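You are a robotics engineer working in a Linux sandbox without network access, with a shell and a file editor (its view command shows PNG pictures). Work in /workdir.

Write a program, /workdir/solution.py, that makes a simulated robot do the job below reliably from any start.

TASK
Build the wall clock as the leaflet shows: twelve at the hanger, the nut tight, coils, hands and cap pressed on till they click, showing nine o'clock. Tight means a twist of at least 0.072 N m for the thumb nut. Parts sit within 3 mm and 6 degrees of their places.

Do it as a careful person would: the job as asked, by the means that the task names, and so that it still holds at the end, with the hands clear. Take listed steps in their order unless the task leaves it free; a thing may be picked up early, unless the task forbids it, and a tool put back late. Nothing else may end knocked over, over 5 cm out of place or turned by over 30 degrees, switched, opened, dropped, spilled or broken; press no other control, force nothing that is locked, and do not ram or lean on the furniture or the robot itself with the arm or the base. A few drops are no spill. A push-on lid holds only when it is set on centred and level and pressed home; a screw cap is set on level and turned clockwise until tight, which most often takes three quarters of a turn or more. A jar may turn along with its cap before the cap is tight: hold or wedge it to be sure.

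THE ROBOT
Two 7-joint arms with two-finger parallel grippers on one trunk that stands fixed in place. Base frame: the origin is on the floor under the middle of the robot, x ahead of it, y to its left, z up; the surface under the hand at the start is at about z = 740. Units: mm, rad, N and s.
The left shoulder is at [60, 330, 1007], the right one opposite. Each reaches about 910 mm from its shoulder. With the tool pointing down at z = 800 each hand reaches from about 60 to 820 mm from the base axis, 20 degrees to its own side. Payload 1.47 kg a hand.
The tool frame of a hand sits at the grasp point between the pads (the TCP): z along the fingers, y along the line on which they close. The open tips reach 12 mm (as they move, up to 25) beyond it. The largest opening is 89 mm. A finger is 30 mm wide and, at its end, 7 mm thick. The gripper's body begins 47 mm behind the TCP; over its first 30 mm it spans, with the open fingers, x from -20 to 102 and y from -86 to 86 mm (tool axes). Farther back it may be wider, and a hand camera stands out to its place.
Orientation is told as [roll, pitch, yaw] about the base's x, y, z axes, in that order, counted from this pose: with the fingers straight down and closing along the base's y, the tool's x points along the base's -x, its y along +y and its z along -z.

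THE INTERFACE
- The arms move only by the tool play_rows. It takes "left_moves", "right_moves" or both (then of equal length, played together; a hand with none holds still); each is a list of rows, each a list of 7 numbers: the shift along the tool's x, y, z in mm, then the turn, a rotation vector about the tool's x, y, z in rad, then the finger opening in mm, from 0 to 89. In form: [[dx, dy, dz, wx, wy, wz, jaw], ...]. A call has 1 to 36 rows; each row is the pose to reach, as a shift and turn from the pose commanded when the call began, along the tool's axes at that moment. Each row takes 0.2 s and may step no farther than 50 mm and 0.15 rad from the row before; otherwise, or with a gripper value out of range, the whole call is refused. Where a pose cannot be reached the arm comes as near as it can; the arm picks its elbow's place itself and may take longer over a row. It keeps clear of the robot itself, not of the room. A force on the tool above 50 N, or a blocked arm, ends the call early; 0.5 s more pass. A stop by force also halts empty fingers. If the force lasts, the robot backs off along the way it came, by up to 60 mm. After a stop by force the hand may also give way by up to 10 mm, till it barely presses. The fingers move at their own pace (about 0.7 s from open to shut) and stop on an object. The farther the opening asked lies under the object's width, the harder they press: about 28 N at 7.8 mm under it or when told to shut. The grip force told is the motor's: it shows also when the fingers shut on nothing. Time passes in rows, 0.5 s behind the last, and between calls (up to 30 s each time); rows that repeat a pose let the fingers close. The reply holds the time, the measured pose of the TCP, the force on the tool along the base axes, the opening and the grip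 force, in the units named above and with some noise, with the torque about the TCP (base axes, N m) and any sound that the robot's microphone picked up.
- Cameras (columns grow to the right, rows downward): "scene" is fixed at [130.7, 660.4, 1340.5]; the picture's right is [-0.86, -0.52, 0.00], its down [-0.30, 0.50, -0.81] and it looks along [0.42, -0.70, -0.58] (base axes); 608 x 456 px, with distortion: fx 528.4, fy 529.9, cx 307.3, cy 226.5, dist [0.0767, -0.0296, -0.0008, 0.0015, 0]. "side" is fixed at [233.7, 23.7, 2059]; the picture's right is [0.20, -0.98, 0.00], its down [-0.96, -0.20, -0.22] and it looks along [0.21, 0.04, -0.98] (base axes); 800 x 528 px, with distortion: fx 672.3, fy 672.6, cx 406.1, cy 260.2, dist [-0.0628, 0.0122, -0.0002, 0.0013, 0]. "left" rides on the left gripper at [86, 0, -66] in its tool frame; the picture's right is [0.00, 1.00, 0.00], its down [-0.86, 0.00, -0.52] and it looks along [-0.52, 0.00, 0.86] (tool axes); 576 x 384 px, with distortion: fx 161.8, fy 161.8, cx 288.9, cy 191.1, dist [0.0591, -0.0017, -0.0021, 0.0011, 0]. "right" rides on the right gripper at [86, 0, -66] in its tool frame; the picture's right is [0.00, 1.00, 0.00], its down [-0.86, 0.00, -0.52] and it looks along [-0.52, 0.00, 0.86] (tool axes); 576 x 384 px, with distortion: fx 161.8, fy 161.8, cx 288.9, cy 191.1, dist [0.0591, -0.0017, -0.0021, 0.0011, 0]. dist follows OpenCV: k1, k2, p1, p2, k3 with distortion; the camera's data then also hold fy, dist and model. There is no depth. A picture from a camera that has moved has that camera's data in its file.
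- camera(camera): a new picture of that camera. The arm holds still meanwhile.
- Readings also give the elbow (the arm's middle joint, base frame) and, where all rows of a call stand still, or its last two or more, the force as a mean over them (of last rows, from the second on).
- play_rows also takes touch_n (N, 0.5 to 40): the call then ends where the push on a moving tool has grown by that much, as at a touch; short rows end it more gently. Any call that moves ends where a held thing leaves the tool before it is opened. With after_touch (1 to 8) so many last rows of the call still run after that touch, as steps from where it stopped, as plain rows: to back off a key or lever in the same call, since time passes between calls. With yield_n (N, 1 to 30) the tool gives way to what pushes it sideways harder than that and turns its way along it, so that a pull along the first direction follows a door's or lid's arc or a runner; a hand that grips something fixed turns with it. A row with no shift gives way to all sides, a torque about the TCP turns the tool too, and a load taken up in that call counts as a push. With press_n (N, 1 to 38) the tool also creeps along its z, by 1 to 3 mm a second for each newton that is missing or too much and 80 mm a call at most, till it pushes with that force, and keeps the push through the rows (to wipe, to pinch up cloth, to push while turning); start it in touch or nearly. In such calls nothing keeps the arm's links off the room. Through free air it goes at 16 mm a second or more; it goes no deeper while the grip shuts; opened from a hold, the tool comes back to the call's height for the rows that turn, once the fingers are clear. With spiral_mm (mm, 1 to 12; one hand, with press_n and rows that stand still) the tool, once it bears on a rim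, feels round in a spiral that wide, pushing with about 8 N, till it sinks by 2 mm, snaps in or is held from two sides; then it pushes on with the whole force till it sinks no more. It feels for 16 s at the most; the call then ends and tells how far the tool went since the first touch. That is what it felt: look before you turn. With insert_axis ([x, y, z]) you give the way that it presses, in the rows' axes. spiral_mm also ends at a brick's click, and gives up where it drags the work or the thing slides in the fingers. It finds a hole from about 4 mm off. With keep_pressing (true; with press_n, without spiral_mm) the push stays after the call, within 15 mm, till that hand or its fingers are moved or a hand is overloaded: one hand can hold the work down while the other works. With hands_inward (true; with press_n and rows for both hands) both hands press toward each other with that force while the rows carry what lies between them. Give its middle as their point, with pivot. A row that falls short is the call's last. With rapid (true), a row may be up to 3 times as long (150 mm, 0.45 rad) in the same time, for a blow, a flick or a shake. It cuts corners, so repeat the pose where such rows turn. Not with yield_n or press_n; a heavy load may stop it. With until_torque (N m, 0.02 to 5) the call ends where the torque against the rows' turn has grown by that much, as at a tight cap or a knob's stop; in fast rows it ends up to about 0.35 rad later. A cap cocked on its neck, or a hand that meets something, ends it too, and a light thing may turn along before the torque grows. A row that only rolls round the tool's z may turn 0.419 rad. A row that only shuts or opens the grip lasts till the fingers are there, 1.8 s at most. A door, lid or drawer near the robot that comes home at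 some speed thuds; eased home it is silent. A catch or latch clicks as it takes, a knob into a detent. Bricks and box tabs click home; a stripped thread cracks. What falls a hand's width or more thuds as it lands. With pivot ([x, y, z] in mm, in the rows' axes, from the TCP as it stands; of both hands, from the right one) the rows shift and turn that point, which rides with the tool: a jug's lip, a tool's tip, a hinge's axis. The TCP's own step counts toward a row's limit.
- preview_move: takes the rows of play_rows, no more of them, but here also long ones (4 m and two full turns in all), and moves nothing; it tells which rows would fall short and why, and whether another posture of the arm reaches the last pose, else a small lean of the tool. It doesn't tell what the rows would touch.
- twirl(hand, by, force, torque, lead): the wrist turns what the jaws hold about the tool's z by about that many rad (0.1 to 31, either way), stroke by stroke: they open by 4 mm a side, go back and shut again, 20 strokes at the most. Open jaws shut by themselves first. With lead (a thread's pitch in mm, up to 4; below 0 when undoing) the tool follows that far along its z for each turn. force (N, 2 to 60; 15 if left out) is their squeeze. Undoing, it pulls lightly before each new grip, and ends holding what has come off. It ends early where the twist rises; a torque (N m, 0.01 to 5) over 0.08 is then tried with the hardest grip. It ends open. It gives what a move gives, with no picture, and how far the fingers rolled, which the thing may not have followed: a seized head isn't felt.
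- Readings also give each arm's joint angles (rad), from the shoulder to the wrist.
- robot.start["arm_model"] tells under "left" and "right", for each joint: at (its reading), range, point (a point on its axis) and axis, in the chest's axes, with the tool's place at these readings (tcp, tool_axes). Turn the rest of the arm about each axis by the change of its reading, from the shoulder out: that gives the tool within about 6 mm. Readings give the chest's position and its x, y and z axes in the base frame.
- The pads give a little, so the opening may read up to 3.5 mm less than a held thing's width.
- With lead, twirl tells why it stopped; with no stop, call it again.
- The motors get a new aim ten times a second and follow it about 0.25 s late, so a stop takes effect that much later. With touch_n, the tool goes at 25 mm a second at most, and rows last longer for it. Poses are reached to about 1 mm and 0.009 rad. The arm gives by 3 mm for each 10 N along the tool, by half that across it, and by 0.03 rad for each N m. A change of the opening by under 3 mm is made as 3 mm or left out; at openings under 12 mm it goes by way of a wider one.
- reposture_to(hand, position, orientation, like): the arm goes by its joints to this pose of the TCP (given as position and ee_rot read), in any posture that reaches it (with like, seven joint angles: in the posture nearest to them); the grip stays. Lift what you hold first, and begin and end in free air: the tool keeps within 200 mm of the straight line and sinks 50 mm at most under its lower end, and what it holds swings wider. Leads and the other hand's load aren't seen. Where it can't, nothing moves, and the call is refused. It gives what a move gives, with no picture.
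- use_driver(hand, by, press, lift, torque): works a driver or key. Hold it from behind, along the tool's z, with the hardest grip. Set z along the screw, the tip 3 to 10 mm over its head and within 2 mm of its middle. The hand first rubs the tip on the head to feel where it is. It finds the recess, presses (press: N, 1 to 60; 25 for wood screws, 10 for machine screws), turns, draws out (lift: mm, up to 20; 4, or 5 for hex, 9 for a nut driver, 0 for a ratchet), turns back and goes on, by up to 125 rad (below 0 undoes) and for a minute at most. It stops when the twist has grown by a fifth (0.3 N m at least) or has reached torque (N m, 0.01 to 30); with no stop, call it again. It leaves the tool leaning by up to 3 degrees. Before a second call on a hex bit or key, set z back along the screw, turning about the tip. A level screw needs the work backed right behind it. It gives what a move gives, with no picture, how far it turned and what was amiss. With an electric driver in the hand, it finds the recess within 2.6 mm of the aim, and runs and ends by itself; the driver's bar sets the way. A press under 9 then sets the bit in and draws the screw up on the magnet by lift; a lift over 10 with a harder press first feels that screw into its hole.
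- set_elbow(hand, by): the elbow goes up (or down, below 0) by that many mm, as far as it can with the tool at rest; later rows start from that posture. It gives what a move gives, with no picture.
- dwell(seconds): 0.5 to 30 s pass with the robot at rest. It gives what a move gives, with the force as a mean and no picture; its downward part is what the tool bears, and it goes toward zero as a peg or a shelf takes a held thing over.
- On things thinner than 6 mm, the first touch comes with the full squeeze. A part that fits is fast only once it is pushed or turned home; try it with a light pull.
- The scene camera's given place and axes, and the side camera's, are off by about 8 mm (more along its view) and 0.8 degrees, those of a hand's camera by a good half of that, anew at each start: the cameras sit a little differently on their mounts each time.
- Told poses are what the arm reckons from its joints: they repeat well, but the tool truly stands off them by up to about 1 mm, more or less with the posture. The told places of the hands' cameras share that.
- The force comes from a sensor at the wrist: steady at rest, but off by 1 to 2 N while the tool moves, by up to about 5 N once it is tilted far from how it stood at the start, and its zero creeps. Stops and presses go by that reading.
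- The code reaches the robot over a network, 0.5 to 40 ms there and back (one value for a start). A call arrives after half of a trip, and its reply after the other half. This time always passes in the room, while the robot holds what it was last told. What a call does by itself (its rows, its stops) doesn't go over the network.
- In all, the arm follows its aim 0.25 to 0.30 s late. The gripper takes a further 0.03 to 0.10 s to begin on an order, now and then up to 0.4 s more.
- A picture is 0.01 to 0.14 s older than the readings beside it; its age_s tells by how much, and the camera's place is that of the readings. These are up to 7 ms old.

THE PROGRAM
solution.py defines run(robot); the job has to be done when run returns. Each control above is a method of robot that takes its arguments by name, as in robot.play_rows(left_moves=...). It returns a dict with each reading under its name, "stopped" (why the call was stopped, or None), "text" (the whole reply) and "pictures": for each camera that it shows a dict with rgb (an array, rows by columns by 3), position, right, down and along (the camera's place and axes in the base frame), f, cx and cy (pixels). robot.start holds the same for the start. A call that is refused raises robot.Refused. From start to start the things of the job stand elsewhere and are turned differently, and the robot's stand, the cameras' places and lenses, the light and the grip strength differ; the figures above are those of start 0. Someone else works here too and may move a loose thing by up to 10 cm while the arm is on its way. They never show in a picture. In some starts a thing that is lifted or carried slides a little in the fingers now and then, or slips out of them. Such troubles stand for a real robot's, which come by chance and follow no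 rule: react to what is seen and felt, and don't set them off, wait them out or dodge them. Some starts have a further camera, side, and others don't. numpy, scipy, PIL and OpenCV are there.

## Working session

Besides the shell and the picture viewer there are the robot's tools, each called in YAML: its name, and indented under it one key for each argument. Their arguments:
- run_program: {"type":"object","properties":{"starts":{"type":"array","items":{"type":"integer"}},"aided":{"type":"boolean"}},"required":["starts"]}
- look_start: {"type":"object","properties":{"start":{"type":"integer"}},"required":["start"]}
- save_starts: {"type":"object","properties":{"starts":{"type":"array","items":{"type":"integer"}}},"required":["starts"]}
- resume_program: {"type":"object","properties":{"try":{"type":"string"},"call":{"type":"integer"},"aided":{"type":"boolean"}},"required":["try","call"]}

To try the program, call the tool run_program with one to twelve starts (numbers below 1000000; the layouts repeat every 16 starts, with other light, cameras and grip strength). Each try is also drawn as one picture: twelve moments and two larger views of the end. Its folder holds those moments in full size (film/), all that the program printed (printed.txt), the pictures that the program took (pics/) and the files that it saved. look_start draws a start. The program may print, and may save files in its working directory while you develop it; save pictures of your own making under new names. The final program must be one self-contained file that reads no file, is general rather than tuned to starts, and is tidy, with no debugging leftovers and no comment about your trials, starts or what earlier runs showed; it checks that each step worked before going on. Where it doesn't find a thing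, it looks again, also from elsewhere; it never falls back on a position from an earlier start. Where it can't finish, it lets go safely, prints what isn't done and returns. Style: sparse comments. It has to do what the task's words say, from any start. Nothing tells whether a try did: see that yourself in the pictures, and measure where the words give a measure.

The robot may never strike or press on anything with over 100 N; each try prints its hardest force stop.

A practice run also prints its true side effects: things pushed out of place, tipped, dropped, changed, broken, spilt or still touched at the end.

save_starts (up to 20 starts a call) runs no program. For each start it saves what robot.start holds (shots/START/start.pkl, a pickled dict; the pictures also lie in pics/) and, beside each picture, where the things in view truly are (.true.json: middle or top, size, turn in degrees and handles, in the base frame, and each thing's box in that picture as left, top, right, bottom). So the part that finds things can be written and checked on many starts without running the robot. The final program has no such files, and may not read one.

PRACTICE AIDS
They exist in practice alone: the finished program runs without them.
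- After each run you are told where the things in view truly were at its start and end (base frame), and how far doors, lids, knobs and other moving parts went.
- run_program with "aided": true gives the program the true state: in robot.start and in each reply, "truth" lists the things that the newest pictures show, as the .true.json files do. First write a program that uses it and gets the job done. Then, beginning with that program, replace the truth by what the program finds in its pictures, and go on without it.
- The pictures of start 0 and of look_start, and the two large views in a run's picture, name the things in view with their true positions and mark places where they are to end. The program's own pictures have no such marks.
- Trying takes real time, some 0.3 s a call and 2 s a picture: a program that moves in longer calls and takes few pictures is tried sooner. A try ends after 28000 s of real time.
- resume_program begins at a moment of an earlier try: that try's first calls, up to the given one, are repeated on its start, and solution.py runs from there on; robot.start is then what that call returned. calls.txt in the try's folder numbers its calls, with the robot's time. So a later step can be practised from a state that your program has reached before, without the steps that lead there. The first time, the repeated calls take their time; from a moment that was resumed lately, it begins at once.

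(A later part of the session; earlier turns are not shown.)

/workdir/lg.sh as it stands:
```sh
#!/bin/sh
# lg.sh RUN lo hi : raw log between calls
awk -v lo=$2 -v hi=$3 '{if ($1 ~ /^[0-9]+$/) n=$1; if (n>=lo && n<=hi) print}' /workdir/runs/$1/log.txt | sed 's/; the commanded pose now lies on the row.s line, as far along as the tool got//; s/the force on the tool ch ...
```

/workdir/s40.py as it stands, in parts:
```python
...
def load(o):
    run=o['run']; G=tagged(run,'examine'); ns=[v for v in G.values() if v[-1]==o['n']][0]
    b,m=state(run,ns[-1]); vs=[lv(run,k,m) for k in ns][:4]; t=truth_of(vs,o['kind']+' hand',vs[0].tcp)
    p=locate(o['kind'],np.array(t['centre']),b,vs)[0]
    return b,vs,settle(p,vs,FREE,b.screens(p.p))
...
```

```bash
cd /workdir; cat > s46.py <<'E'
import pickle,glob,re,sys,os
import numpy as np
K={'thumb nut':'nut','pearl cap':'cap','hour hand':'hour','minute hand':'minute','clock movement':'movement','pink clock face':'dial','clock case':'case','hour coil':'coil'}
for d in sorted(glob.glob('runs/0[234][0-9]_start*')):
    if d[5:8] not in sys.argv[1].split(','): continue
    first={}; seized=set(); out=[]; coils=None
    for f in sorted(glob.glob(d+'/c*.pkl'),key=lambda f:int(f.split('/c')[-1][:-4])):
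        r=pickle.load(open(f,'rb')); tag=r.get('tag'); n=int(f.split('/c')[-1][:-4])
        for t in r['truth'] or []:
            k=K.get(t['name']); c=np.array(t['centre'])
            if not k or k in seized: continue
            if k=='coil':
                first.setdefault('coil',[])
                if all(np.linalg.norm(c-o)>8 for o in first['coil']):
                    first['coil'].append(c)
                    if len(first['coil'])>4: out.append(('coil',n,c.tolist()))
                continue
            if k in first and np.linalg.norm(first[k]-c)>8: out.append((k,n,(c-first[k]).tolist()))
            first[k]=c
        if tag and tag[0] in('seize',): seized.add(tag[1])
    if out: print(d[5:],out)
E
python3 s46.py 020,023,035,038,043
```

```text
020_start4 [('coil', 177, [519.0, -59.0, 760.0]), ('coil', 182, [489.0, -76.0, 760.0])]
020_start6 [('movement', 61, [24.0, -45.0, 0.0])]
023_start11 [('coil', 159, [659.0, -55.0, 760.0]), ('cap', 619, [-9.0, -15.0, 0.0])]
023_start9 [('hour', 119, [33.0, 81.0, 0.0])]
035_start24 [('coil', 81, [527.0, -14.0, 760.0])]
035_start27 [('cap', 648, [-18.0, -4.0, 0.0])]
035_start29 [('hour', 147, [9.0, -65.0, 0.0])]
038_start36 [('cap', 475, [10.0, 2.0, 0.0])]
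043_start38 [('cap', 464, [9.0, -1.0, 0.0])]
043_start43 [('coil', 177, [557.0, -150.0, 760.0]), ('coil', 179, [547.0, -168.0, 760.0]), ('cap', 597, [-18.0, 1.0, 0.0])]
043_start47 [('hour', 84, [30.0, 52.0, 0.0])]
```

```bash
cd /workdir; sed -n 40,200p p1_base.py; cat p2_shapes.py p3_view.py
```

```text
def bearing(v):
    return math.atan2(v[1], v[0])


def spin(rotvec):
    return cv2.Rodrigues(np.asarray(rotvec, float))[0]


def spin_of(matrix):
    return Rotation.from_matrix(matrix).as_rotvec()


def leaning(towards, tilt, yaw=0.0):
    return spin(heading(towards + math.pi / 2) * tilt) @ spin(UP * yaw)


def tool_axes(azimuth, tilt=0.0):
    """Fingers down with the camera toward azimuth; a positive tilt raises the camera."""
    return spin(UP * (azimuth + math.pi)) @ spin([0, tilt, 0]) @ DOWN


def tip_depth(jaw):
    return math.sqrt(55.0 ** 2 - (jaw / 2 - 9) ** 2) - 30.04


def straight(start, goal, step=40.0):
    shift, turn = goal[0] - start[0], spin_of(goal[1] @ start[1].T)
    count = max(1, math.ceil(np.linalg.norm(shift) / step), math.ceil(np.linalg.norm(turn) / 0.14))
    return [(start[0] + shift * k / count, spin(turn * k / count) @ start[1]) for k in range(1, count + 1)]


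class Chain:
    def __init__(self, start, side):
        model = start["arm_model"][side]
        chest, origin = np.array(start["chest axes"]).T, np.array(start["chest position"])
        self.at, self.range = np.array(model["at"]), np.array(model["range"])
        self.points = np.array(model["point"] + [model["tcp"]]) @ chest.T + origin
        self.axes = unit(np.array(model["axis"]) @ chest.T)
        self.tool = Rotation.from_matrix(chest @ np.array(model["tool_axes"]).T).as_matrix()

    def forward(self, q):
        turned, points, axes = np.eye(3), [self.points[0]], []
        for i in range(7):
            axes.append(turned @ self.axes[i])
            turned = turned @ spin(self.axes[i] * (q[i] - self.at[i]))
            points.append(points[-1] + turned @ (self.points[i + 1] - self.points[i]))
        return np.array(points), np.array(axes), turned @ self.tool

    def solve(self, p, axes, q):
        q = np.array(q, float)
        for _ in range(40):
            points, joint_axes, tool = self.forward(q)
            error = np.r_[(p - points[7]) / 300, spin_of(axes @ tool.T), -q[2]]
            if np.abs(error).max() < 5e-4:
                return q
            jac = np.vstack([np.cross(joint_axes, points[7] - points[:7]).T / 300, joint_axes.T, np.eye(7)[2]])
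            step = np.linalg.solve(jac.T @ jac + 1e-4 * np.eye(7), jac.T @ error)
            q += step * min(1, 0.4 / np.abs(step).max())
        return None

    def posture(self, p, axes):
        """Joint angles with the elbow straight up, or None where the pose is out of easy reach."""
        azimuth = bearing(p - 247 * axes[:, 2] - self.points[0])
        q = vec(azimuth * self.axes[0][2], 0.4, 0, 1.7, 0, 1.0, 0)
        for joint, line in ((5, 2), (6, 0)):
            _, joint_axes, tool = self.forward(q)
            q[joint] += math.atan2(np.cross(tool[:, line], axes[:, line]) @ joint_axes[joint], tool[:, line] @ axes[:, line])
        q = self.solve(p, axes, q)
        if q is None:
            return None
        q = wrap(q)
        inside = (q > self.range[:, 0] + 0.1) & (q < self.range[:, 1] - 0.1)
        return q if inside.all() and q[3] > 0.62 and abs(q[4]) < 2 else None


def line(a, b, gap=1.5):
    a, b = np.array(a, float), np.array(b, float)
    count = max(2, round(np.linalg.norm(b - a) / gap))
    shares = (np.arange(count)[:, None] + 0.5) / count
    return np.c_[a + shares * (b - a), np.tile(unit(b - a), (count, 1))]


def circle(centre, radius, axis=UP, gap=1.5):
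    angles = np.linspace(0, 2 * math.pi, int(np.clip(2 * math.pi * radius / gap, 10, 120)), endpoint=False)[:, None]
    first = unit(np.cross(axis, vec(0.31, 0.89, 0.13)))
    outward = np.cos(angles) * first + np.sin(angles) * np.cross(axis, first)
    return np.c_[centre + radius * outward, np.cross(axis, outward)]


class Tube:
    """Solids give their distance to points, and the edges seen from an eye as rows of point and tangent."""

    def __init__(self, radius, low, high, hole=0.0, at=(0.0, 0.0)):
        self.radius, self.low, self.high, self.hole, self.at = radius, low, high, hole, vec(*at, 0)
        self.rims = np.vstack([circle(self.at + z * UP, r) for z in (low, high) for r in (radius, hole) if r])

    def distance(self, p):
        r = np.hypot(p[..., 0] - self.at[0], p[..., 1] - self.at[1])
        across = np.maximum(r - self.radius, self.hole - r) if self.hole else r - self.radius
        return np.maximum(across, np.maximum(self.low - p[..., 2], p[..., 2] - self.high))

    def edges(self, eye):
        towards = eye - self.at
        swing = math.acos(min(1, self.radius / max(1e-6, math.hypot(*towards[:2]))))
        feet = [self.at + self.radius * heading(bearing(towards) + side * swing) for side in (-1, 1) if swing]
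        return np.vstack([self.rims] + [line(foot + self.low * UP, foot + self.high * UP) for foot in feet])


class Prism:
    def __init__(self, corners, low, high, gap=2.0):
        self.low, self.high = low, high
        feet = np.c_[corners, np.zeros(len(corners))]
        ends = np.roll(feet, -1, 0)
        self.normals = unit(np.cross(ends - feet, UP))
        self.levels = (self.normals * feet).sum(1)
        self.lines = np.vstack([line(a + z * UP, b + z * UP, gap) for a, b in zip(feet, ends) for z in (low, high)]
                               + [line(a + low * UP, a + high * UP, gap) for a in feet if high - low > 5])

    def distance(self, p):
        return np.maximum((p @ self.normals.T - self.levels).max(-1), np.maximum(self.low - p[..., 2], p[..., 2] - self.high))

    def edges(self, eye):
        return self.lines


def box(xs, ys, zs, gap=3.0):
    return Prism([(xs[0], ys[0]), (xs[1], ys[0]), (xs[1], ys[1]), (xs[0], ys[1])], *zs, gap)


def pointer(half, shoulder, length, thick):
    return Prism([(4, -half), (shoulder, -half), (length, 0), (shoulder, half), (4, half)], 0, thick, 1.5)


class Ball:
    def __init__(self, radius, z, cut=None):
        self.radius, self.centre = radius, z * UP
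        self.cut = z - radius if cut is None else cut

    def distance(self, p):
        return np.maximum(np.linalg.norm(p - self.centre, axis=-1) - self.radius, self.cut - p[..., 2])

    def edges(self, eye):
        outline = circle(self.centre, self.radius, unit(eye - self.centre), 1.0)
        rim = circle(self.cut * UP, math.sqrt(max(0.01, self.radius ** 2 - (self.centre[2] - self.cut) ** 2)), gap=1.0)
        facing = ((rim[:, :3] - self.centre) * (eye - rim[:, :3])).sum(1) > 0
        shown = (facing != (eye[2] < self.cut)) & (self.cut > self.centre[2] - self.radius)
        return np.vstack([outline[outline[:, 2] > self.cut], rim[shown]])


class Marks:
    def __init__(self, *rows):
        self.rows = np.vstack(rows)

    def distance(self, p):
        return np.full(p.shape[:-1], 999.0)

    def edges(self, eye):
        return self.rows


@lru_cache(64)
def skin_of(solids):
    rows = np.vstack([solid.edges(vec(*eye) * 999) for solid in solids for eye in ((1, 0, 0), (0, 1, 0), (1, 1, 0))])
    return np.unique(rows[:, :3].round(1), axis=0)


class Body:
    """Solids at a pose; a body can itself be a solid of another."""

    def __init__(self, kind, p, axes=np.eye(3), solids=None):
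        self.kind, self.p, self.axes = kind, np.array(p, float), axes
        self.solids = solids or SOLIDS[kind]
        self.score = 0.0

    @property
    def middle(self):
        return self.world(MIDDLES.get(self.kind, 0 * UP))

    @property
    def tilt(self):
        return math.acos(np.clip(self.axes[2, 2], -1, 1))

    @property
    def yaw(self):
        return bearing(self.axes[:, 0])

    def copy(self):
        return Body(self.kind, self.p, self.axes, self.solids)

    def skin(self):
        return self.world(skin_of(tuple(self.solids)))

    def within(self, p, axes):
        return Body(self.kind, (self.p - p) @ axes, axes.T @ self.axes, self.solids)

    def riding(self, p, axes):
        return Body(self.kind, p + axes @ self.p, axes @ self.axes, self.solids)

    def world(self, local):
        return self.p + local @ self.axes.T

    def distance(self, points):
        local = (points - self.p) @ self.axes
        return np.min([solid.distance(local) for solid in self.solids], 0)

    def edges(self, eye):
        rows = np.vstack([solid.edges((eye - self.p) @ self.axes) for solid in self.solids])
        points, tangents = self.world(rows[:, :3]), rows[:, 3:] @ self.axes.T
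        return np.c_[points, tangents][~self.hides(points, eye)]

    def hides(self, points, eye):
        steps = vec(0.6, 1.4, 2.5, 4, 6.5, 10, 14, 19, 25, 33, 42)[:, None, None]
        return self.distance(points + steps * unit(eye - points)).min(0) < -0.12


# Each part stands on its own z = 0; its x points to twelve, or along a clock hand.
PINS = [60 * heading(k * math.pi / 2) for k in range(4)]
BAY = [box(sorted((x0 - 8, x1 - 8)), sorted((side * y0, side * 32)), (8, 16.6))
       for side in (1, -1) for x0, x1, y0 in ((-32, 32, 28.75), (28.75, 32, 14), (-28.75, -32, 14))]
SHAFT = [Tube(4, 15, 28.7), Tube(2.6, 28.7, 36.8), Tube(1.5, 36.8, 48.4)]
SOLIDS = {
    "board": [box((-140, 140), (-280, 280), (-12, 0), 8)],
    "case": [Tube(78, 8, 23.4, 70), box((76, 104), (-12, 12), (18, 20)), *BAY,
             *[Tube(r, low, high, at=pin[:2]) for pin in PINS for r, low, high in ((6.2, 8, 24), (2.8, 24, 33.6))]],
    "face": [Tube(80, 0, 4), Tube(79, 4, 12, 72.5)],
    "dial": [Marks(circle(4 * UP, 4.05, gap=1.0), *[circle(pin + 4 * UP, 3.35, gap=1.0) for pin in PINS])],
    "movement": [box((-35.6, 19.4), (-27.5, 27.5), (0, 15)), *SHAFT],
    "box": [box((-27.5, 27.5), (-27.5, 27.5), (-7.5, 7.5), 6)],
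    "coil": [Tube(10.4, 0, 8, 3.0), Ball(4.5, 11.9)],
    "nut": [Tube(10.9, 0, 7.5, 4.3)],
    "hour": [Tube(6.8, 0, 6.3, 2.6), pointer(2.3, 24, 30.3, 3.2)],
    "minute": [Tube(5.8, 0, 6.3, 1.7), pointer(2.25, 37, 45, 3.4)],
    "cap": [Ball(6.5, 5.0, 0)],
    "pin": [Tube(2.8, 4, 9.6)],
    "shaft": SHAFT,
    "spot": [Tube(11, 0, 17)],
}
MIDDLES = {"movement": vec(-8, 0, 8), "coil": vec(0, 0, 5), "nut": vec(0, 0, 4), "hour": vec(7, 0, 3),
           "minute": vec(14, 0, 3), "cap": vec(0, 0, 5)}
POINTING = {"hour": math.pi / 2, "minute": 0.0}
ROUND = ("coil", "nut", "cap")
LEVEL = rad(9)


FAINT = 0.04
TINTS = np.float32([[0.33, 0.33, 0.33], [0.8, 0, -0.8], [-0.4, 0.8, -0.4]])


def sample(image, pixels):
    flat = np.asarray(pixels, np.float32).reshape(-1, 2)
    padded = np.vstack([flat, np.zeros((-len(flat) % 512, 2), np.float32)]).reshape(-1, 512, 2)
    values = cv2.remap(image, padded, None, cv2.INTER_LINEAR, borderMode=cv2.BORDER_REPLICATE)
    return values.reshape(-1, *image.shape[2:])[:len(flat)].reshape(np.shape(pixels)[:-1] + image.shape[2:])


def finger_hulls(jaw):
    half, tip = jaw / 2, tip_depth(jaw)
    blocks = [(16.5, [(half - 0.5, tip), (half + 7.5, tip), (half - 0.5, tip - 40), (half + 7.5, tip - 40)]),
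              (13, [(half + 7, tip - 12), (half + 13, tip - 14), (half + 3, tip - 42), (half + 15, tip - 42)]),
              (18, [(half + 2, tip - 36), (half + 16, tip - 34), (half + 24, tip - 58), (64, -70), (9, -70)]),
              (28, [(0, -46), (50, -46), (0, -70), (50, -70)])]
    return [vec(*[(x, side * y, z) for y, z in corners for x in (-width, width)])
            for side in (1, -1) for width, corners in blocks]


class View:
    def __init__(self, picture, tcp, tool, jaw, mount):
        self.rgb = np.asarray(picture["rgb"])[..., :3].astype(np.float32)
        self.focal = vec(picture["f"], picture.get("fy", picture["f"]))
        self.centre = vec(picture["cx"], picture["cy"])
        self.dist = np.asarray(picture.get("dist", np.zeros(5)), float)
        self.tcp, self.tool, self.jaw = tcp, tool, jaw
        self.set_mount(mount)

    def set_mount(self, mount):
        self.place = self.tcp + self.tool @ (LENS_PLACE + mount[:3])
        self.axes = self.tool @ spin(mount[3:6]) @ LENS_AXES
        self.open = np.zeros(self.rgb.shape[:2], np.uint8)
        self.open[4:-4, 4:-4] = 1
        for hull in finger_hulls(self.jaw):
            pixels = cv2.convexHull(np.int32(self.project(self.tcp + hull @ self.tool.T) * 16))
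            cv2.fillConvexPoly(self.open, pixels, 0, shift=4)

    def project(self, points):
        local = (points - self.place) @ self.axes
        depth = np.maximum(local[..., 2], 1e-3)
        x, y = np.clip(local[..., 0] / depth, -3, 3), np.clip(local[..., 1] / depth, -3, 3)
        k1, k2, p1, p2, k3 = self.dist
        r2 = np.minimum(x * x + y * y, 9.0)
        gain = 1 + r2 * (k1 + r2 * (k2 + r2 * k3))
        u = x * gain + 2 * p1 * x * y + p2 * (r2 + 2 * x * x)
        v = y * gain + p1 * (r2 + 2 * y * y) + 2 * p2 * x * y
        return np.stack([u, v], -1) * self.focal + self.centre

    def rays(self, pixels):
        flat = (np.asarray(pixels, float).reshape(-1, 1, 2) - self.centre) / self.focal
        flat = cv2.undistortPointsIter(flat, np.eye(3), self.dist, None, None, (3, 30, 1e-7)).reshape(-1, 2)
        return unit(np.c_[flat, np.ones(len(flat))] @ self.axes.T).reshape(np.shape(pixels)[:-1] + (3,))

    def sees(self, points):
        """Whether points are in the picture and not behind a finger."""
        return sample(self.open, self.project(points)) > 0

    def colours(self, points):
        return sample(self.rgb, self.project(points))

    @cached_property
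    def tensor(self):
        """Squared relative contrast by doubled direction, at twice the picture's size."""
        fine = cv2.GaussianBlur(cv2.resize(self.rgb, None, fx=2, fy=2, interpolation=cv2.INTER_CUBIC), (0, 0), 1.1)
        light = cv2.GaussianBlur(fine.mean(2), (0, 0), 6) + 20
        fine = cv2.transform(fine, TINTS)
        gx, gy = cv2.Sobel(fine, -1, 1, 0) / 4, cv2.Sobel(fine, -1, 0, 1) / 4
        return np.dstack([(gx * gx - gy * gy).sum(2), 2 * (gx * gy).sum(2)]) / light[..., None] ** 2

    @cached_property
    def soft_tensor(self):
        size = np.linalg.norm(self.tensor, axis=-1, keepdims=True)
        return cv2.resize(cv2.GaussianBlur(self.tensor / (size + 4 * FAINT ** 2), (0, 0), 1.5), None, fx=0.5, fy=0.5)

    def edge_normals(self, points, tangents):
        pixels = self.project(points)
        along = unit(self.project(points + 0.3 * tangents) - pixels + 1e-9)
        x, y = along[:, 1], -along[:, 0]
        return pixels, np.c_[x, y], np.c_[x * x - y * y, 2 * x * y]

    def edge_offsets(self, points, tangents, reach):
        """For each model edge point: the way across the edge, how far along it the picture's edge lies
        (mm), the pixels per mm, and how clear that edge is (0 to 1)."""
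        across = unit(np.cross(points - self.place, tangents))
        pixels, normal, twice = self.edge_normals(points, tangents)
        scale = ((self.project(points + 0.3 * across) - pixels) * normal).sum(-1) / 0.3
        steps = np.arange(-math.ceil(reach * 3) - 1, math.ceil(reach * 3) + 2) / 2
        tensor = sample(self.tensor, 2 * (pixels[:, None] + steps[:, None] * normal[:, None]) + 0.5)
        energy = np.sqrt(np.maximum((tensor * twice[:, None]).sum(-1), 0))
        before, middle, after = energy[:, :-2], energy[:, 1:-1], energy[:, 2:]
        peak = (middle > before) & (middle >= after)
        places = steps[1:-1] + 0.25 * (after - before) / np.maximum(2 * middle - before - after, 1e-9) * peak
        clear = peak * middle ** 2 / (middle ** 2 + FAINT ** 2)
        best = np.arange(len(points)), (clear * middle ** 0.3 * np.exp(-0.5 * (places / reach) ** 2)).argmax(1)
        return across * np.sign(scale)[:, None], places[best] / np.abs(scale), np.abs(scale), clear[best]


FINGER_EDGES = np.vstack([line((-14.4, 0.27, -20), (-14.4, 0.27, -7), 1), line((-10, 0.3, -1.15), (9, 0.3, -1.15), 1),
                          line((16, 3, -2.6), (16, 5.5, -2.6), 1), line((16, 6.8, -5), (16, 6.8, -13), 1)])


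def edge_terms(view, points, tangents, reach):
    """Least-squares terms in pixels: the move of a point across its edge, the miss, and a weight."""
    across, offset, scale, clear = view.edge_offsets(points, tangents, reach)
    return across * scale[:, None], offset * scale, clear / (1 + (2 * offset * scale / reach) ** 2)


def seen_edges(body, view, others=()):
    points, tangents = np.hsplit(body.edges(view.place), 2)
    keep = view.sees(points)
    for other in others:
        keep &= ~other.hides(points, view.place)
    return points[keep], tangents[keep]


FREE = np.eye(6)
SHIFTS, FLAT, UPRIGHT = FREE[:3], FREE[[0, 1, 5]], FREE[[0, 1, 2, 5]]


def fit(body, views, reaches=(3, 2, 1.2, 0.8), freedom=FREE, others=()):
    """Draws the body's edges onto those in the pictures; freedom's rows are the allowed shifts and turns."""
    for reach in reaches:
        middle = body.middle
        normal, push, agree, count = np.diag([1, 1, 1, 60, 60, 60]) * 0.5 / reach, np.zeros(6), 0.0, 1e-9
        for view in views:
            points, tangents = seen_edges(body, view, others)
            if len(points) > 3:
                across, miss, weight = edge_terms(view, points, tangents, reach)
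                jac = np.c_[across, np.cross(points - middle, across)]
                normal, push = normal + jac.T @ (jac * weight[:, None]), push + jac.T @ (weight * miss)
                agree, count = agree + weight.sum(), count + len(points)
        step = freedom.T @ np.linalg.solve(freedom @ normal @ freedom.T, freedom @ push)
        body.axes = spin(step[3:]) @ body.axes
        body.p = body.p + middle + step[:3] - body.middle
        body.score = agree / count
    return body


def finger_points(view):
    rows = np.vstack([(FINGER_EDGES + vec(0, view.jaw / 2, tip_depth(view.jaw), 0, 0, 0)) * vec(1, side, 1, 1, side, 1)
                      for side in (1, -1)])
    return view.tcp + rows[:, :3] @ view.tool.T, rows[:, 3:] @ view.tool.T


def calibrate(mount, finger_views, dial=None, dial_views=()):
    """The camera's shift and turn on its mount, from the fingers' outlines and the dial's holes."""
    level = dial.p[2] if dial else 0
    stiff = np.r_[[0.04] * 3, [1.2e4] * 3, 0, 0, 0.5, 0] + 1e-6
    for reach in ((8, 6, 4) if dial is None else ()) + (2.5, 2, 1.5, 1, 0.8):
        normal = np.diag(stiff)
        push = -stiff * np.r_[mount, 0, 0, dial.p[2] - level if dial else 0, 0]
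        for view in [*finger_views, *dial_views]:
            view.set_mount(mount)
            on_dial = view in dial_views
            points, tangents = seen_edges(dial, view) if on_dial else finger_points(view)
            if len(points):
                across, miss, weight = edge_terms(view, points, tangents, reach)
                moved = np.c_[across, np.cross(points - dial.p, across)[:, 2]] if on_dial else np.zeros((len(miss), 4))
                jac = np.c_[-across @ view.tool, -np.cross(points - view.place, across) @ view.tool, moved]
                weight = weight * (0.3 if on_dial else 1.0)
                normal, push = normal + jac.T @ (jac * weight[:, None]), push + jac.T @ (weight * miss)
        step = np.linalg.solve(normal, push)
        mount = mount + step[:6]
        if dial:
            dial.p, dial.axes = dial.p + step[6:9], spin(step[9] * UP) @ dial.axes
    return mount
```

```bash
cd /workdir; grep -l "pop" runs/0{20,21,22,23,24,25,26,35,43,44}_*/log.txt 2>/dev/null; cat runs/0{35,43,44}_*/log.txt | grep -oE "(sound|heard|microphone)[^']*" | sort | uniq -c | sort -rn | head -20; grep -n 'leaning(' clean.py | cut -c1-150; awk 'length>125' clean.py | wc -l; awk 'length>120' clean.py | wc -l
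```

```text
runs/044_start50/log.txt
    188 heard: snap
      1 heard: thud
      1 heard: pop
52:def leaning(towards, tilt, yaw=0.0):
745:    return [leaning(towards, rad(tilt)) for tilt in tilts
978:            way = leaning(azimuth, rad(slant))[:, 2]
18
38
```

```bash
cd /workdir; n=$(grep "pop" runs/044_start50/log.txt | cut -d' ' -f1); ./lg.sh 044_start50 $((n-6)) $((n+8)) 250; awk 'length>120 {print FILENAME":"FNR": "$0}' p[1-7]_*.py
```

```text
361 left=(28, [-85.16, -89.45, -21.8, 0.0, 0.0, 2.61, 0.0]) -> 806.3 [505.6, 89.9, 821.4] [-0.002, 0.0, 0.009] [-0.2, 0.7, 0.2] [-0.11, -0.02, 0.0] 21.6 28.2 []
362 camera left ('hover', 'coil', 360)
   >>>   refcheck face [-0.5  0.   0. ] 0.28
   >>>   fit1 coil shift [-0.   0.1  0. ] tool [-0.   0.1 -0. ] sc 0.35
   >>> held_as_seen expected [497.2  89.8 793.2] seen coil p[497.2  89.8 794. ] yaw -179.5 tilt 0 sc 0.00 | err [ 0.2 -0.2  0.2] T1 [0.0s]
363 left=(1, [-0.06, 0.04, 0.79, 0.0, 0.0, 0.0, 0.0]) -> 807.2 [505.7, 89.8, 820.6] [-0.002, 0.0, 0.009] [-0.2, 0.8, -0.2] [-0.12, -0.02, 0.01] 21.6 27.9 []
   >>> hover [506.   89.9 807.4] [0.1s]
364 left=(14, [-0.05, 0.04, 15.04, 0.0, 0.0, 0.0, 0.0]) touch_n=3.0 -> 810.5 [506.1, 89.8, 808.9] [-0.002, 0.0, 0.009] [-0.3, 0.6, 0.4] [-0.08, -0.04, 0.0] 21.6 28.1 ["stopped in row 14 (left hand): TOUCH"]
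   >>> lower short 3.05 foot [497.7  89.7 781.5] F [-0.3  0.6  0.4] [0.0s]
   >>> ease_in off [ 0.1 -0.1  1.5] [0.0s]
365 left=(6, [0.0, 0.0, 0.0, 0.0, 0.0, 0.0, 0.0]) press_n=22.0 insert_axis=[0.3, 0.16, 0.94] -> 812.3 [505.5, 90.1, 804.9] [-0.005, -0.009, 0.009] [-0.8, 0.6, 24.2] [0.09, 0.42, 0.01] 22.1 27.9 ['heard: snap']
366 left=(6, [0.0, 0.0, 0.0, 0.0, 0.0, 0.0, 0.0]) press_n=9.0 insert_axis=[0.3, 0.16, 0.94] -> 814.0 [505.6, 90.1, 804.9] [-0.004, -0.005, 0.009] [0.6, -0.4, 8.9] [-0.01, 0.08, 0.02] 22.1 28.2 []
367 left=(6, [0.0, 0.0, 0.0, 0.0, 0.0, 0.0, 0.0]) press_n=2.0 insert_axis=[0.3, 0.16, 0.94] -> 815.8 [505.0, 90.4, 805.5] [-0.002, 0.0, 0.008] [-0.5, 1.0, 3.1] [-0.11, -0.04, -0.01] 22.1 28.4 ['heard: pop']
   >>> press 22.0 fastened False foot [496.6  90.3 778.1] F [-0.5  1.   3.1] [0.0s]
368 left=(3, [0.0, 0.0, 0.0, 0.0, 0.0, 0.0, 28.1]) -> 817.1 [504.8, 90.4, 804.7] [0.0, 0.0, 0.008] [-0.9, 0.9, 0.8] [-0.06, -0.04, 0.0] 28.1 0.3 []
369 left=(4, [0.0, -0.09, -45.0, 0.0, 0.0, 0.0, 28.1]) -> 818.4 [504.9, 90.5, 849.6] [-0.002, 0.0, 0.008] [-0.4, 0.7, -0.1] [-0.11, -0.06, -0.01] 28.1 0.0 []
370 left=(6, [7.36, -0.62, 9.28, 0.0, 0.0, 0.0, 2.0]) -> 820.2 [497.0, 89.6, 840.2] [-0.002, 0.0, 0.008] [-0.3, 1.0, 0.4] [-0.14, -0.03, 0.0] 2.1 0.1 []
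371 left=(12, [-0.21, 0.09, 20.8, 0.0, 0.0, 0.0, 2.0]) touch_n=4.0 -> 823.1 [497.5, 90.0, 821.6] [-0.002, 0.0, 0.008] [-0.6, 0.9, 0.7] [-0.11, -0.06, 0.0] 2.1 0.0 ["stopped in row 12 (left hand): TOUCH"]
   >>> lower short 1.82 foot None F [-0.6  0.9  0.7] [0.0s]
372 left=(6, [0.0, 0.0, 0.0, 0.0, 0.0, 0.0, 2.0]) press_n=32.0 insert_axis=[0.3, 0.17, 0.94] -> 824.9 [497.4, 90.1, 819.7] [-0.012, -0.026, 0.007] [-3.9, 3.7, 34.7] [-0.04, 0.03, 0.01] 0.0 22.1 ['heard: snap']
373 left=(6, [0.0, 0.0, 0.0, 0.0, 0.0, 0.0, 2.0]) press_n=9.0 insert_axis=[0.3, 0.17, 0.94] -> 826.6 [497.7, 90.1, 820.1] [-0.007, -0.009, 0.007] [-0.2, 0.6, 9.2] [-0.12, -0.04, 0.0] 0.0 22.0 []
374 left=(6, [0.0, 0.0, 0.0, 0.0, 0.0, 0.0, 2.0]) press_n=2.0 insert_axis=[0.3, 0.17, 0.94] -> 828.4 [497.0, 90.1, 820.6] [-0.003, -0.002, 0.007] [0.9, 0.7, 2.8] [-0.1, -0.07, 0.01] 0.0 21.9 []
   >>> press 32.0 fastened True foot None F [0.9 0.7 2.8] [0.0s]
375 left=(4, [-0.08, -0.12, -40.0, 0.0, 0.0, 0.0, 2.0]) -> 829.5 [497.3, 90.5, 841.9] [-0.002, 0.0, 0.007] [-0.5, 0.7, -0.1] [-0.09, -0.06, -0.01] 2.1 0.0 ['stopped in row 3 (left hand): the held thing left the tool; the commanded pose is now the mea
   >>> push_home fastened True [0.0s]
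p1_base.py:106:             q[joint] += math.atan2(np.cross(tool[:, line], axes[:, line]) @ joint_axes[joint], tool[:, line] @ axes[:, line])
p2_shapes.py:45:         return np.maximum((p @ self.normals.T - self.levels).max(-1), np.maximum(self.low - p[..., 2], p[..., 2] - self.high))
p4_arm.py:90:         """Pushes down and eases off in steps, aiming a little toward the shoulder because the loaded arm stretches out."""
p4_arm.py:149:         reply = self.robot.reposture_to(hand=self.side, position=p.tolist(), orientation=angles.tolist(), like=q.tolist())
p5_find.py:30:         count, labels, stats, _ = cv2.connectedComponentsWithStats(cv2.morphologyEx(mask, cv2.MORPH_OPEN, np.ones((3, 3))))
p5_find.py:52:         stripe = np.median([np.take(seen, np.clip(np.arange(length) + k * stride, 0, length - 1), axis) for k in range(-7, 8)], 0)
p5_find.py:67:         self.unlike = {kind: 2.5 if look is None else np.linalg.norm(np.subtract(look, usual) / vec(0.15, 0.17, 0.1, 0.25))
p5_find.py:210:     alike = [best.axes @ spin(vec(flip, 0, 0)) @ spin(UP * quarter * math.pi / 2) for flip in (0, math.pi) for quarter in range(4)]
p5_find.py:236:         guesses, shifts = upright_guesses(kind, centre, bench, views) + box_guesses(centre, views), grid(2, 1, (-1, 0, 1))
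p5_find.py:252:         likely = sorted((fit(body.copy(), views, (3, 2, 1.2), FREE, others) for body in guesses[:45]), key=lambda body: -body.score)
p5_find.py:258:     fitted = [body for body in fitted if body.tilt > (1 + (kind in ROUND)) * LEVEL or body.p[2] > bench.level_at(body.middle) + 3]
p5_find.py:261:             flat = slide(Body(kind, vec(*guess.p[:2], level), spin(UP * guess.yaw)), views, grid(4, 0.8, (-0.4, 0.4, 1.2)), others)
p6_bench.py:5: STANDS = ([box((x - 5, x + 5), (143, 247), (0, 10), 50) for x in (-40, 40)] + [Tube(76, 0, CASE_FLOOR, at=CASE_PLACE[:2])]
p6_bench.py:6:           + [Tube(7, 0, high, at=(x, side * y)) for x, y, high in ((-100.5, 51.5, 17), (7, 71.5, 17), (57, 17, 26)) for side in (1, -1)]
p6_bench.py:81:         return bool((points[:, 2] - self.level_at(points) >= needs).all() and (self.room(points, without) >= needs).all())
p6_bench.py:85:         if q is None or arm.chain.posture(p + 45 * UP, axes) is None or any(np.abs(q - bad).max() < 0.35 for bad in arm.balked):
p6_bench.py:94:         choices = [tool_axes(azimuth + rad(turn), rad(tilt)) for turn in range(0, 360, 15) for tilt in (-25, -12, 0, 15, 30)]
p6_bench.py:127: BOX_GRIP, EDGE_GRIP, POINTER_GRIP = (55.5, vec(-8, 0, 7.5), 3.0), (6.5, vec(0, 0, 3.2), 3.0), (4.6, vec(21.5, 0, 1.7), 1.9)
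p6_bench.py:174:         lines = [spin(body.axes[:, 2] * rad(turn)) @ unit(np.cross(body.axes[:, 2], UP)) for turn in (0, 20, -20, 40, -40)]
p6_bench.py:228:     ways = [(0, usual, line) for line in lines] + [(40, grip, line) for grip in SLIM_GRIPS.get(body.kind, ()) for line in lines]
p6_bench.py:230:         ways += [(40, usual, spin(body.axes[:, 2] * rad(turn)) @ line) for line in lines for turn in (25, -25, 50, -50, 90)]
p6_bench.py:234:         for arm, across, depth in itertools.product(able, (0, 4, -4, 7, -7, 10, -10, 11.5, -11.5), (-1, 0.5, 2, 3.5, 5, 7, 9)):
p6_bench.py:236:             cost = dearer + lay_costs(arm, grasp.held, grasp.width)[0].min() + 0.15 * abs(tilt) + 0.4 * askew + 0.3 * abs(across)
p6_bench.py:238:             options += [(cost + more, arm, axes, across, depth, spare, grip) for spare, more in ((4, 0), (1, 8), (-1.5, 60))]
p6_bench.py:277:                 bench.hand_fits(p, axes, 4, 4, 2, cap) and bench.arm_fits(arm, p, axes) for p in (under + 10 * UP, beside + 1.5 * UP)):
p6_bench.py:283:     """The arm, and the line along which its finger tips roll the round cap, or tip a clock hand's hub, onto its foot."""
p6_bench.py:310:     ways = [way for way in ways if all(bench.room(skin + share * way + 1.5 * UP, body).min() > 0 for share in np.arange(1, 0.1, -0.2))]
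p6_read.py:65:     """The movement is black but glossy, so it is told by being darker than, or of another hue than, all that it may lie on."""
p6_read.py:72:         usual = vec(*[np.median(tone[surface & shown], 0) for surface in surfaces if shown[surface].any()]).reshape(-1, 3)
p6_read.py:76:     lump = near & (total / count > 0.19) & (abs(from_face - 78) > 8) & (apart(points, bench.case.world(vec(90, 0, 0))) > 22)
p6_read.py:89:     plan = Plan(bench.board.p, bench.board.yaw, (-370, 180), (-460, 400), 1.5, lambda points: bench.level_at(points) + 4)
p6_read.py:115:     warmth = np.ma.array([tones(np.log(view.colours(ring) + 12))[:, 1] for view in views], mask=[~view.sees(ring) for view in views])
p7_job.py:38:         poses.sort(key=lambda pose: wrap(bearing(pose[1][:, 0]) - outward), reverse=wrap(bearing(arm.axes[:, 0]) - outward) > 0)
p7_job.py:83:                 views += self.look_down(arm, self.bench.board.world(vec(x, y, 200)), rad(70 if arm is self.left else -80))
p7_job.py:124:             return spot.unlike[kind] + 2 * sum(missed == kind and apart(spot.p, place) < 15 for missed, place in self.misses)
p7_job.py:286:         """A shadow next to the part can pass for a neighbour, so in the second round the fingers rely on touch there."""
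p7_job.py:315:                 rows = [level + radius * share * heading(18 * share) for share in np.sqrt(np.linspace(0, 1, 33))] + [level] * 2
p7_job.py:436:                 arm.move(*tool_for(arm.held, Body("nut", vec(*seat[:2], nut.p[2]) + aside * case.axes[:, 1], axes)), step=1, hold=1)
```

```bash
cd /workdir && cat mk.sh && wc -l p*.py solution.py && head -60 p1_base.py && grep -n "def leaning" -A14 p*.py && grep -n "leaning(" p*.py && grep -n "\.force\b" p*.py dev2.py devlog.py x*.py
```

```text
#!/bin/sh
cd /workdir
cat p1_base.py p2_shapes.py p3_view.py p4_arm.py p5_find.py p6_bench.py p6_read.py p7_job.py > clean.py
if [ "$1" = final ]; then cp clean.py solution.py; else cat clean.py $1 dev2.py devlog.py > solution.py; fi
python3 -m py_compile solution.py
   114 p1_base.py
   169 p2_shapes.py
   170 p3_view.py
   160 p4_arm.py
   269 p5_find.py
   332 p6_bench.py
   157 p6_read.py
   520 p7_job.py
  1891 solution.py
  3782 total
import contextlib
import itertools
import math
from functools import cached_property, lru_cache

import cv2
import numpy as np
from scipy import ndimage
from scipy.optimize import least_squares
from scipy.spatial.transform import Rotation

DOWN = np.diag([-1.0, 1.0, -1.0])
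UP = np.array([0.0, 0.0, 1.0])
LENS_PLACE = np.array([86.3, 0.0, -66.5])
LENS_AXES = np.array([[0, -0.856, -0.517], [1, 0, 0], [0, -0.517, 0.856]])
rad = math.radians


def vec(*values):
    return np.array(values, float)


def unit(v):
    return v / np.linalg.norm(v, axis=-1, keepdims=True)


def wrap(angle, period=2 * math.pi):
    return (angle + period / 2) % period - period / 2


def apart(a, b):
    """The distance between points as seen from above."""
    return np.linalg.norm((a - b)[..., :2], axis=-1)


def heading(angle):
    return vec(math.cos(angle), math.sin(angle), 0)


def bearing(v):
    return math.atan2(v[1], v[0])


def spin(rotvec):
    return cv2.Rodrigues(np.asarray(rotvec, float))[0]


def spin_of(matrix):
    return Rotation.from_matrix(matrix).as_rotvec()


def leaning(towards, tilt, yaw=0.0):
    return spin(heading(towards + math.pi / 2) * tilt) @ spin(UP * yaw)


def tool_axes(azimuth, tilt=0.0):
    """Fingers down with the camera toward azimuth; a positive tilt raises the camera."""
    return spin(UP * (azimuth + math.pi)) @ spin([0, tilt, 0]) @ DOWN


p1_base.py:52:def leaning(towards, tilt, yaw=0.0):
p1_base.py-53-    return spin(heading(towards + math.pi / 2) * tilt) @ spin(UP * yaw)
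p1_base.py-54-
p1_base.py-55-
p1_base.py-56-def tool_axes(azimuth, tilt=0.0):
p1_base.py-57-    """Fingers down with the camera toward azimuth; a positive tilt raises the camera."""
p1_base.py-58-    return spin(UP * (azimuth + math.pi)) @ spin([0, tilt, 0]) @ DOWN
p1_base.py-59-
p1_base.py-60-
p1_base.py-61-def tip_depth(jaw):
p1_base.py-62-    return math.sqrt(55.0 ** 2 - (jaw / 2 - 9) ** 2) - 30.04
p1_base.py-63-
p1_base.py-64-
p1_base.py-65-def straight(start, goal, step=40.0):
p1_base.py-66-    shift, turn = goal[0] - start[0], spin_of(goal[1] @ start[1].T)
p1_base.py:52:def leaning(towards, tilt, yaw=0.0):
p5_find.py:132:    return [leaning(towards, rad(tilt)) for tilt in tilts
p6_bench.py:96:            way = leaning(azimuth, rad(slant))[:, 2]
p4_arm.py:41:        self.force = np.array(reply[self.side + "_force"], float)
dev2.py:67:_spy(Arm, 'press', lambda o, a, f: '%s fastened %s foot %s F %s' % (f, a.fastened, a.held and a.carried.p.round(1), a.force), False)
dev2.py:68:_spy(Arm, 'lower', lambda o, a, p, *r, **k: (a.held or a.width < 6) and 'short %.2f foot %s F %s' % (o, a.held and a.carried.p.round(1), a.force), False)
```

```bash
cd /workdir && awk 'length>120 {print FILENAME":"FNR": "length}' p1_base.py p2_shapes.py p3_view.py p4_arm.py p5_find.py p6_bench.py p6_read.py p7_job.py | wc -l; grep -n "#" solution.py | wc -l; grep -niE "start [0-9]|trial|earlier run|debug|truth|open\(|pickle" solution.py | head
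```

```text
38
7
```

```bash
cd /workdir && mkdir -p bak_final && cp p*.py solution.py bak_final/ && awk 'length>120 {print FILENAME":"FNR":"$0}' p1_base.py p2_shapes.py p3_view.py p4_arm.py p5_find.py p6_bench.py p6_read.py p7_job.py; grep -n "#" solution.py
```

```text
p1_base.py:106:            q[joint] += math.atan2(np.cross(tool[:, line], axes[:, line]) @ joint_axes[joint], tool[:, line] @ axes[:, line])
p2_shapes.py:45:        return np.maximum((p @ self.normals.T - self.levels).max(-1), np.maximum(self.low - p[..., 2], p[..., 2] - self.high))
p4_arm.py:90:        """Pushes down and eases off in steps, aiming a little toward the shoulder because the loaded arm stretches out."""
p4_arm.py:149:        reply = self.robot.reposture_to(hand=self.side, position=p.tolist(), orientation=angles.tolist(), like=q.tolist())
p5_find.py:30:        count, labels, stats, _ = cv2.connectedComponentsWithStats(cv2.morphologyEx(mask, cv2.MORPH_OPEN, np.ones((3, 3))))
p5_find.py:52:        stripe = np.median([np.take(seen, np.clip(np.arange(length) + k * stride, 0, length - 1), axis) for k in range(-7, 8)], 0)
p5_find.py:67:        self.unlike = {kind: 2.5 if look is None else np.linalg.norm(np.subtract(look, usual) / vec(0.15, 0.17, 0.1, 0.25))
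p5_find.py:210:    alike = [best.axes @ spin(vec(flip, 0, 0)) @ spin(UP * quarter * math.pi / 2) for flip in (0, math.pi) for quarter in range(4)]
p5_find.py:236:        guesses, shifts = upright_guesses(kind, centre, bench, views) + box_guesses(centre, views), grid(2, 1, (-1, 0, 1))
p5_find.py:252:        likely = sorted((fit(body.copy(), views, (3, 2, 1.2), FREE, others) for body in guesses[:45]), key=lambda body: -body.score)
p5_find.py:258:    fitted = [body for body in fitted if body.tilt > (1 + (kind in ROUND)) * LEVEL or body.p[2] > bench.level_at(body.middle) + 3]
p5_find.py:261:            flat = slide(Body(kind, vec(*guess.p[:2], level), spin(UP * guess.yaw)), views, grid(4, 0.8, (-0.4, 0.4, 1.2)), others)
p6_bench.py:5:STANDS = ([box((x - 5, x + 5), (143, 247), (0, 10), 50) for x in (-40, 40)] + [Tube(76, 0, CASE_FLOOR, at=CASE_PLACE[:2])]
p6_bench.py:6:          + [Tube(7, 0, high, at=(x, side * y)) for x, y, high in ((-100.5, 51.5, 17), (7, 71.5, 17), (57, 17, 26)) for side in (1, -1)]
p6_bench.py:81:        return bool((points[:, 2] - self.level_at(points) >= needs).all() and (self.room(points, without) >= needs).all())
p6_bench.py:85:        if q is None or arm.chain.posture(p + 45 * UP, axes) is None or any(np.abs(q - bad).max() < 0.35 for bad in arm.balked):
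p6_bench.py:94:        choices = [tool_axes(azimuth + rad(turn), rad(tilt)) for turn in range(0, 360, 15) for tilt in (-25, -12, 0, 15, 30)]
p6_bench.py:127:BOX_GRIP, EDGE_GRIP, POINTER_GRIP = (55.5, vec(-8, 0, 7.5), 3.0), (6.5, vec(0, 0, 3.2), 3.0), (4.6, vec(21.5, 0, 1.7), 1.9)
p6_bench.py:174:        lines = [spin(body.axes[:, 2] * rad(turn)) @ unit(np.cross(body.axes[:, 2], UP)) for turn in (0, 20, -20, 40, -40)]
p6_bench.py:228:    ways = [(0, usual, line) for line in lines] + [(40, grip, line) for grip in SLIM_GRIPS.get(body.kind, ()) for line in lines]
p6_bench.py:230:        ways += [(40, usual, spin(body.axes[:, 2] * rad(turn)) @ line) for line in lines for turn in (25, -25, 50, -50, 90)]
p6_bench.py:234:        for arm, across, depth in itertools.product(able, (0, 4, -4, 7, -7, 10, -10, 11.5, -11.5), (-1, 0.5, 2, 3.5, 5, 7, 9)):
p6_bench.py:236:            cost = dearer + lay_costs(arm, grasp.held, grasp.width)[0].min() + 0.15 * abs(tilt) + 0.4 * askew + 0.3 * abs(across)
p6_bench.py:238:            options += [(cost + more, arm, axes, across, depth, spare, grip) for spare, more in ((4, 0), (1, 8), (-1.5, 60))]
p6_bench.py:277:                bench.hand_fits(p, axes, 4, 4, 2, cap) and bench.arm_fits(arm, p, axes) for p in (under + 10 * UP, beside + 1.5 * UP)):
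p6_bench.py:283:    """The arm, and the line along which its finger tips roll the round cap, or tip a clock hand's hub, onto its foot."""
p6_bench.py:310:    ways = [way for way in ways if all(bench.room(skin + share * way + 1.5 * UP, body).min() > 0 for share in np.arange(1, 0.1, -0.2))]
p6_read.py:65:    """The movement is black but glossy, so it is told by being darker than, or of another hue than, all that it may lie on."""
p6_read.py:72:        usual = vec(*[np.median(tone[surface & shown], 0) for surface in surfaces if shown[surface].any()]).reshape(-1, 3)
p6_read.py:76:    lump = near & (total / count > 0.19) & (abs(from_face - 78) > 8) & (apart(points, bench.case.world(vec(90, 0, 0))) > 22)
p6_read.py:89:    plan = Plan(bench.board.p, bench.board.yaw, (-370, 180), (-460, 400), 1.5, lambda points: bench.level_at(points) + 4)
p6_read.py:115:    warmth = np.ma.array([tones(np.log(view.colours(ring) + 12))[:, 1] for view in views], mask=[~view.sees(ring) for view in views])
p7_job.py:38:        poses.sort(key=lambda pose: wrap(bearing(pose[1][:, 0]) - outward), reverse=wrap(bearing(arm.axes[:, 0]) - outward) > 0)
p7_job.py:83:                views += self.look_down(arm, self.bench.board.world(vec(x, y, 200)), rad(70 if arm is self.left else -80))
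p7_job.py:124:            return spot.unlike[kind] + 2 * sum(missed == kind and apart(spot.p, place) < 15 for missed, place in self.misses)
p7_job.py:286:        """A shadow next to the part can pass for a neighbour, so in the second round the fingers rely on touch there."""
p7_job.py:315:                rows = [level + radius * share * heading(18 * share) for share in np.sqrt(np.linspace(0, 1, 33))] + [level] * 2
p7_job.py:436:                arm.move(*tool_for(arm.held, Body("nut", vec(*seat[:2], nut.p[2]) + aside * case.axes[:, 1], axes)), step=1, hold=1)
255:# Each part stands on its own z = 0; its x points to twelve, or along a clock hand.
458:# How far the tool may lean, in degrees; the right arm has a wall beside it.
670:# Darkness, least warmth, contrast 5 to 10 mm out, and darkness of the middle.
1006:# The width between the pads, the point of the part that lies between them, and how far the tips reach below it.
1010:# Where there is no room for those: the coil's pearl, and a clock hand's pointer.
1377:# Over the face's underside: where a part's foot ends, and how much higher it may stand once it has found its post.
1379:# For a push with the finger tips: their opening, and the height of the part.
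```

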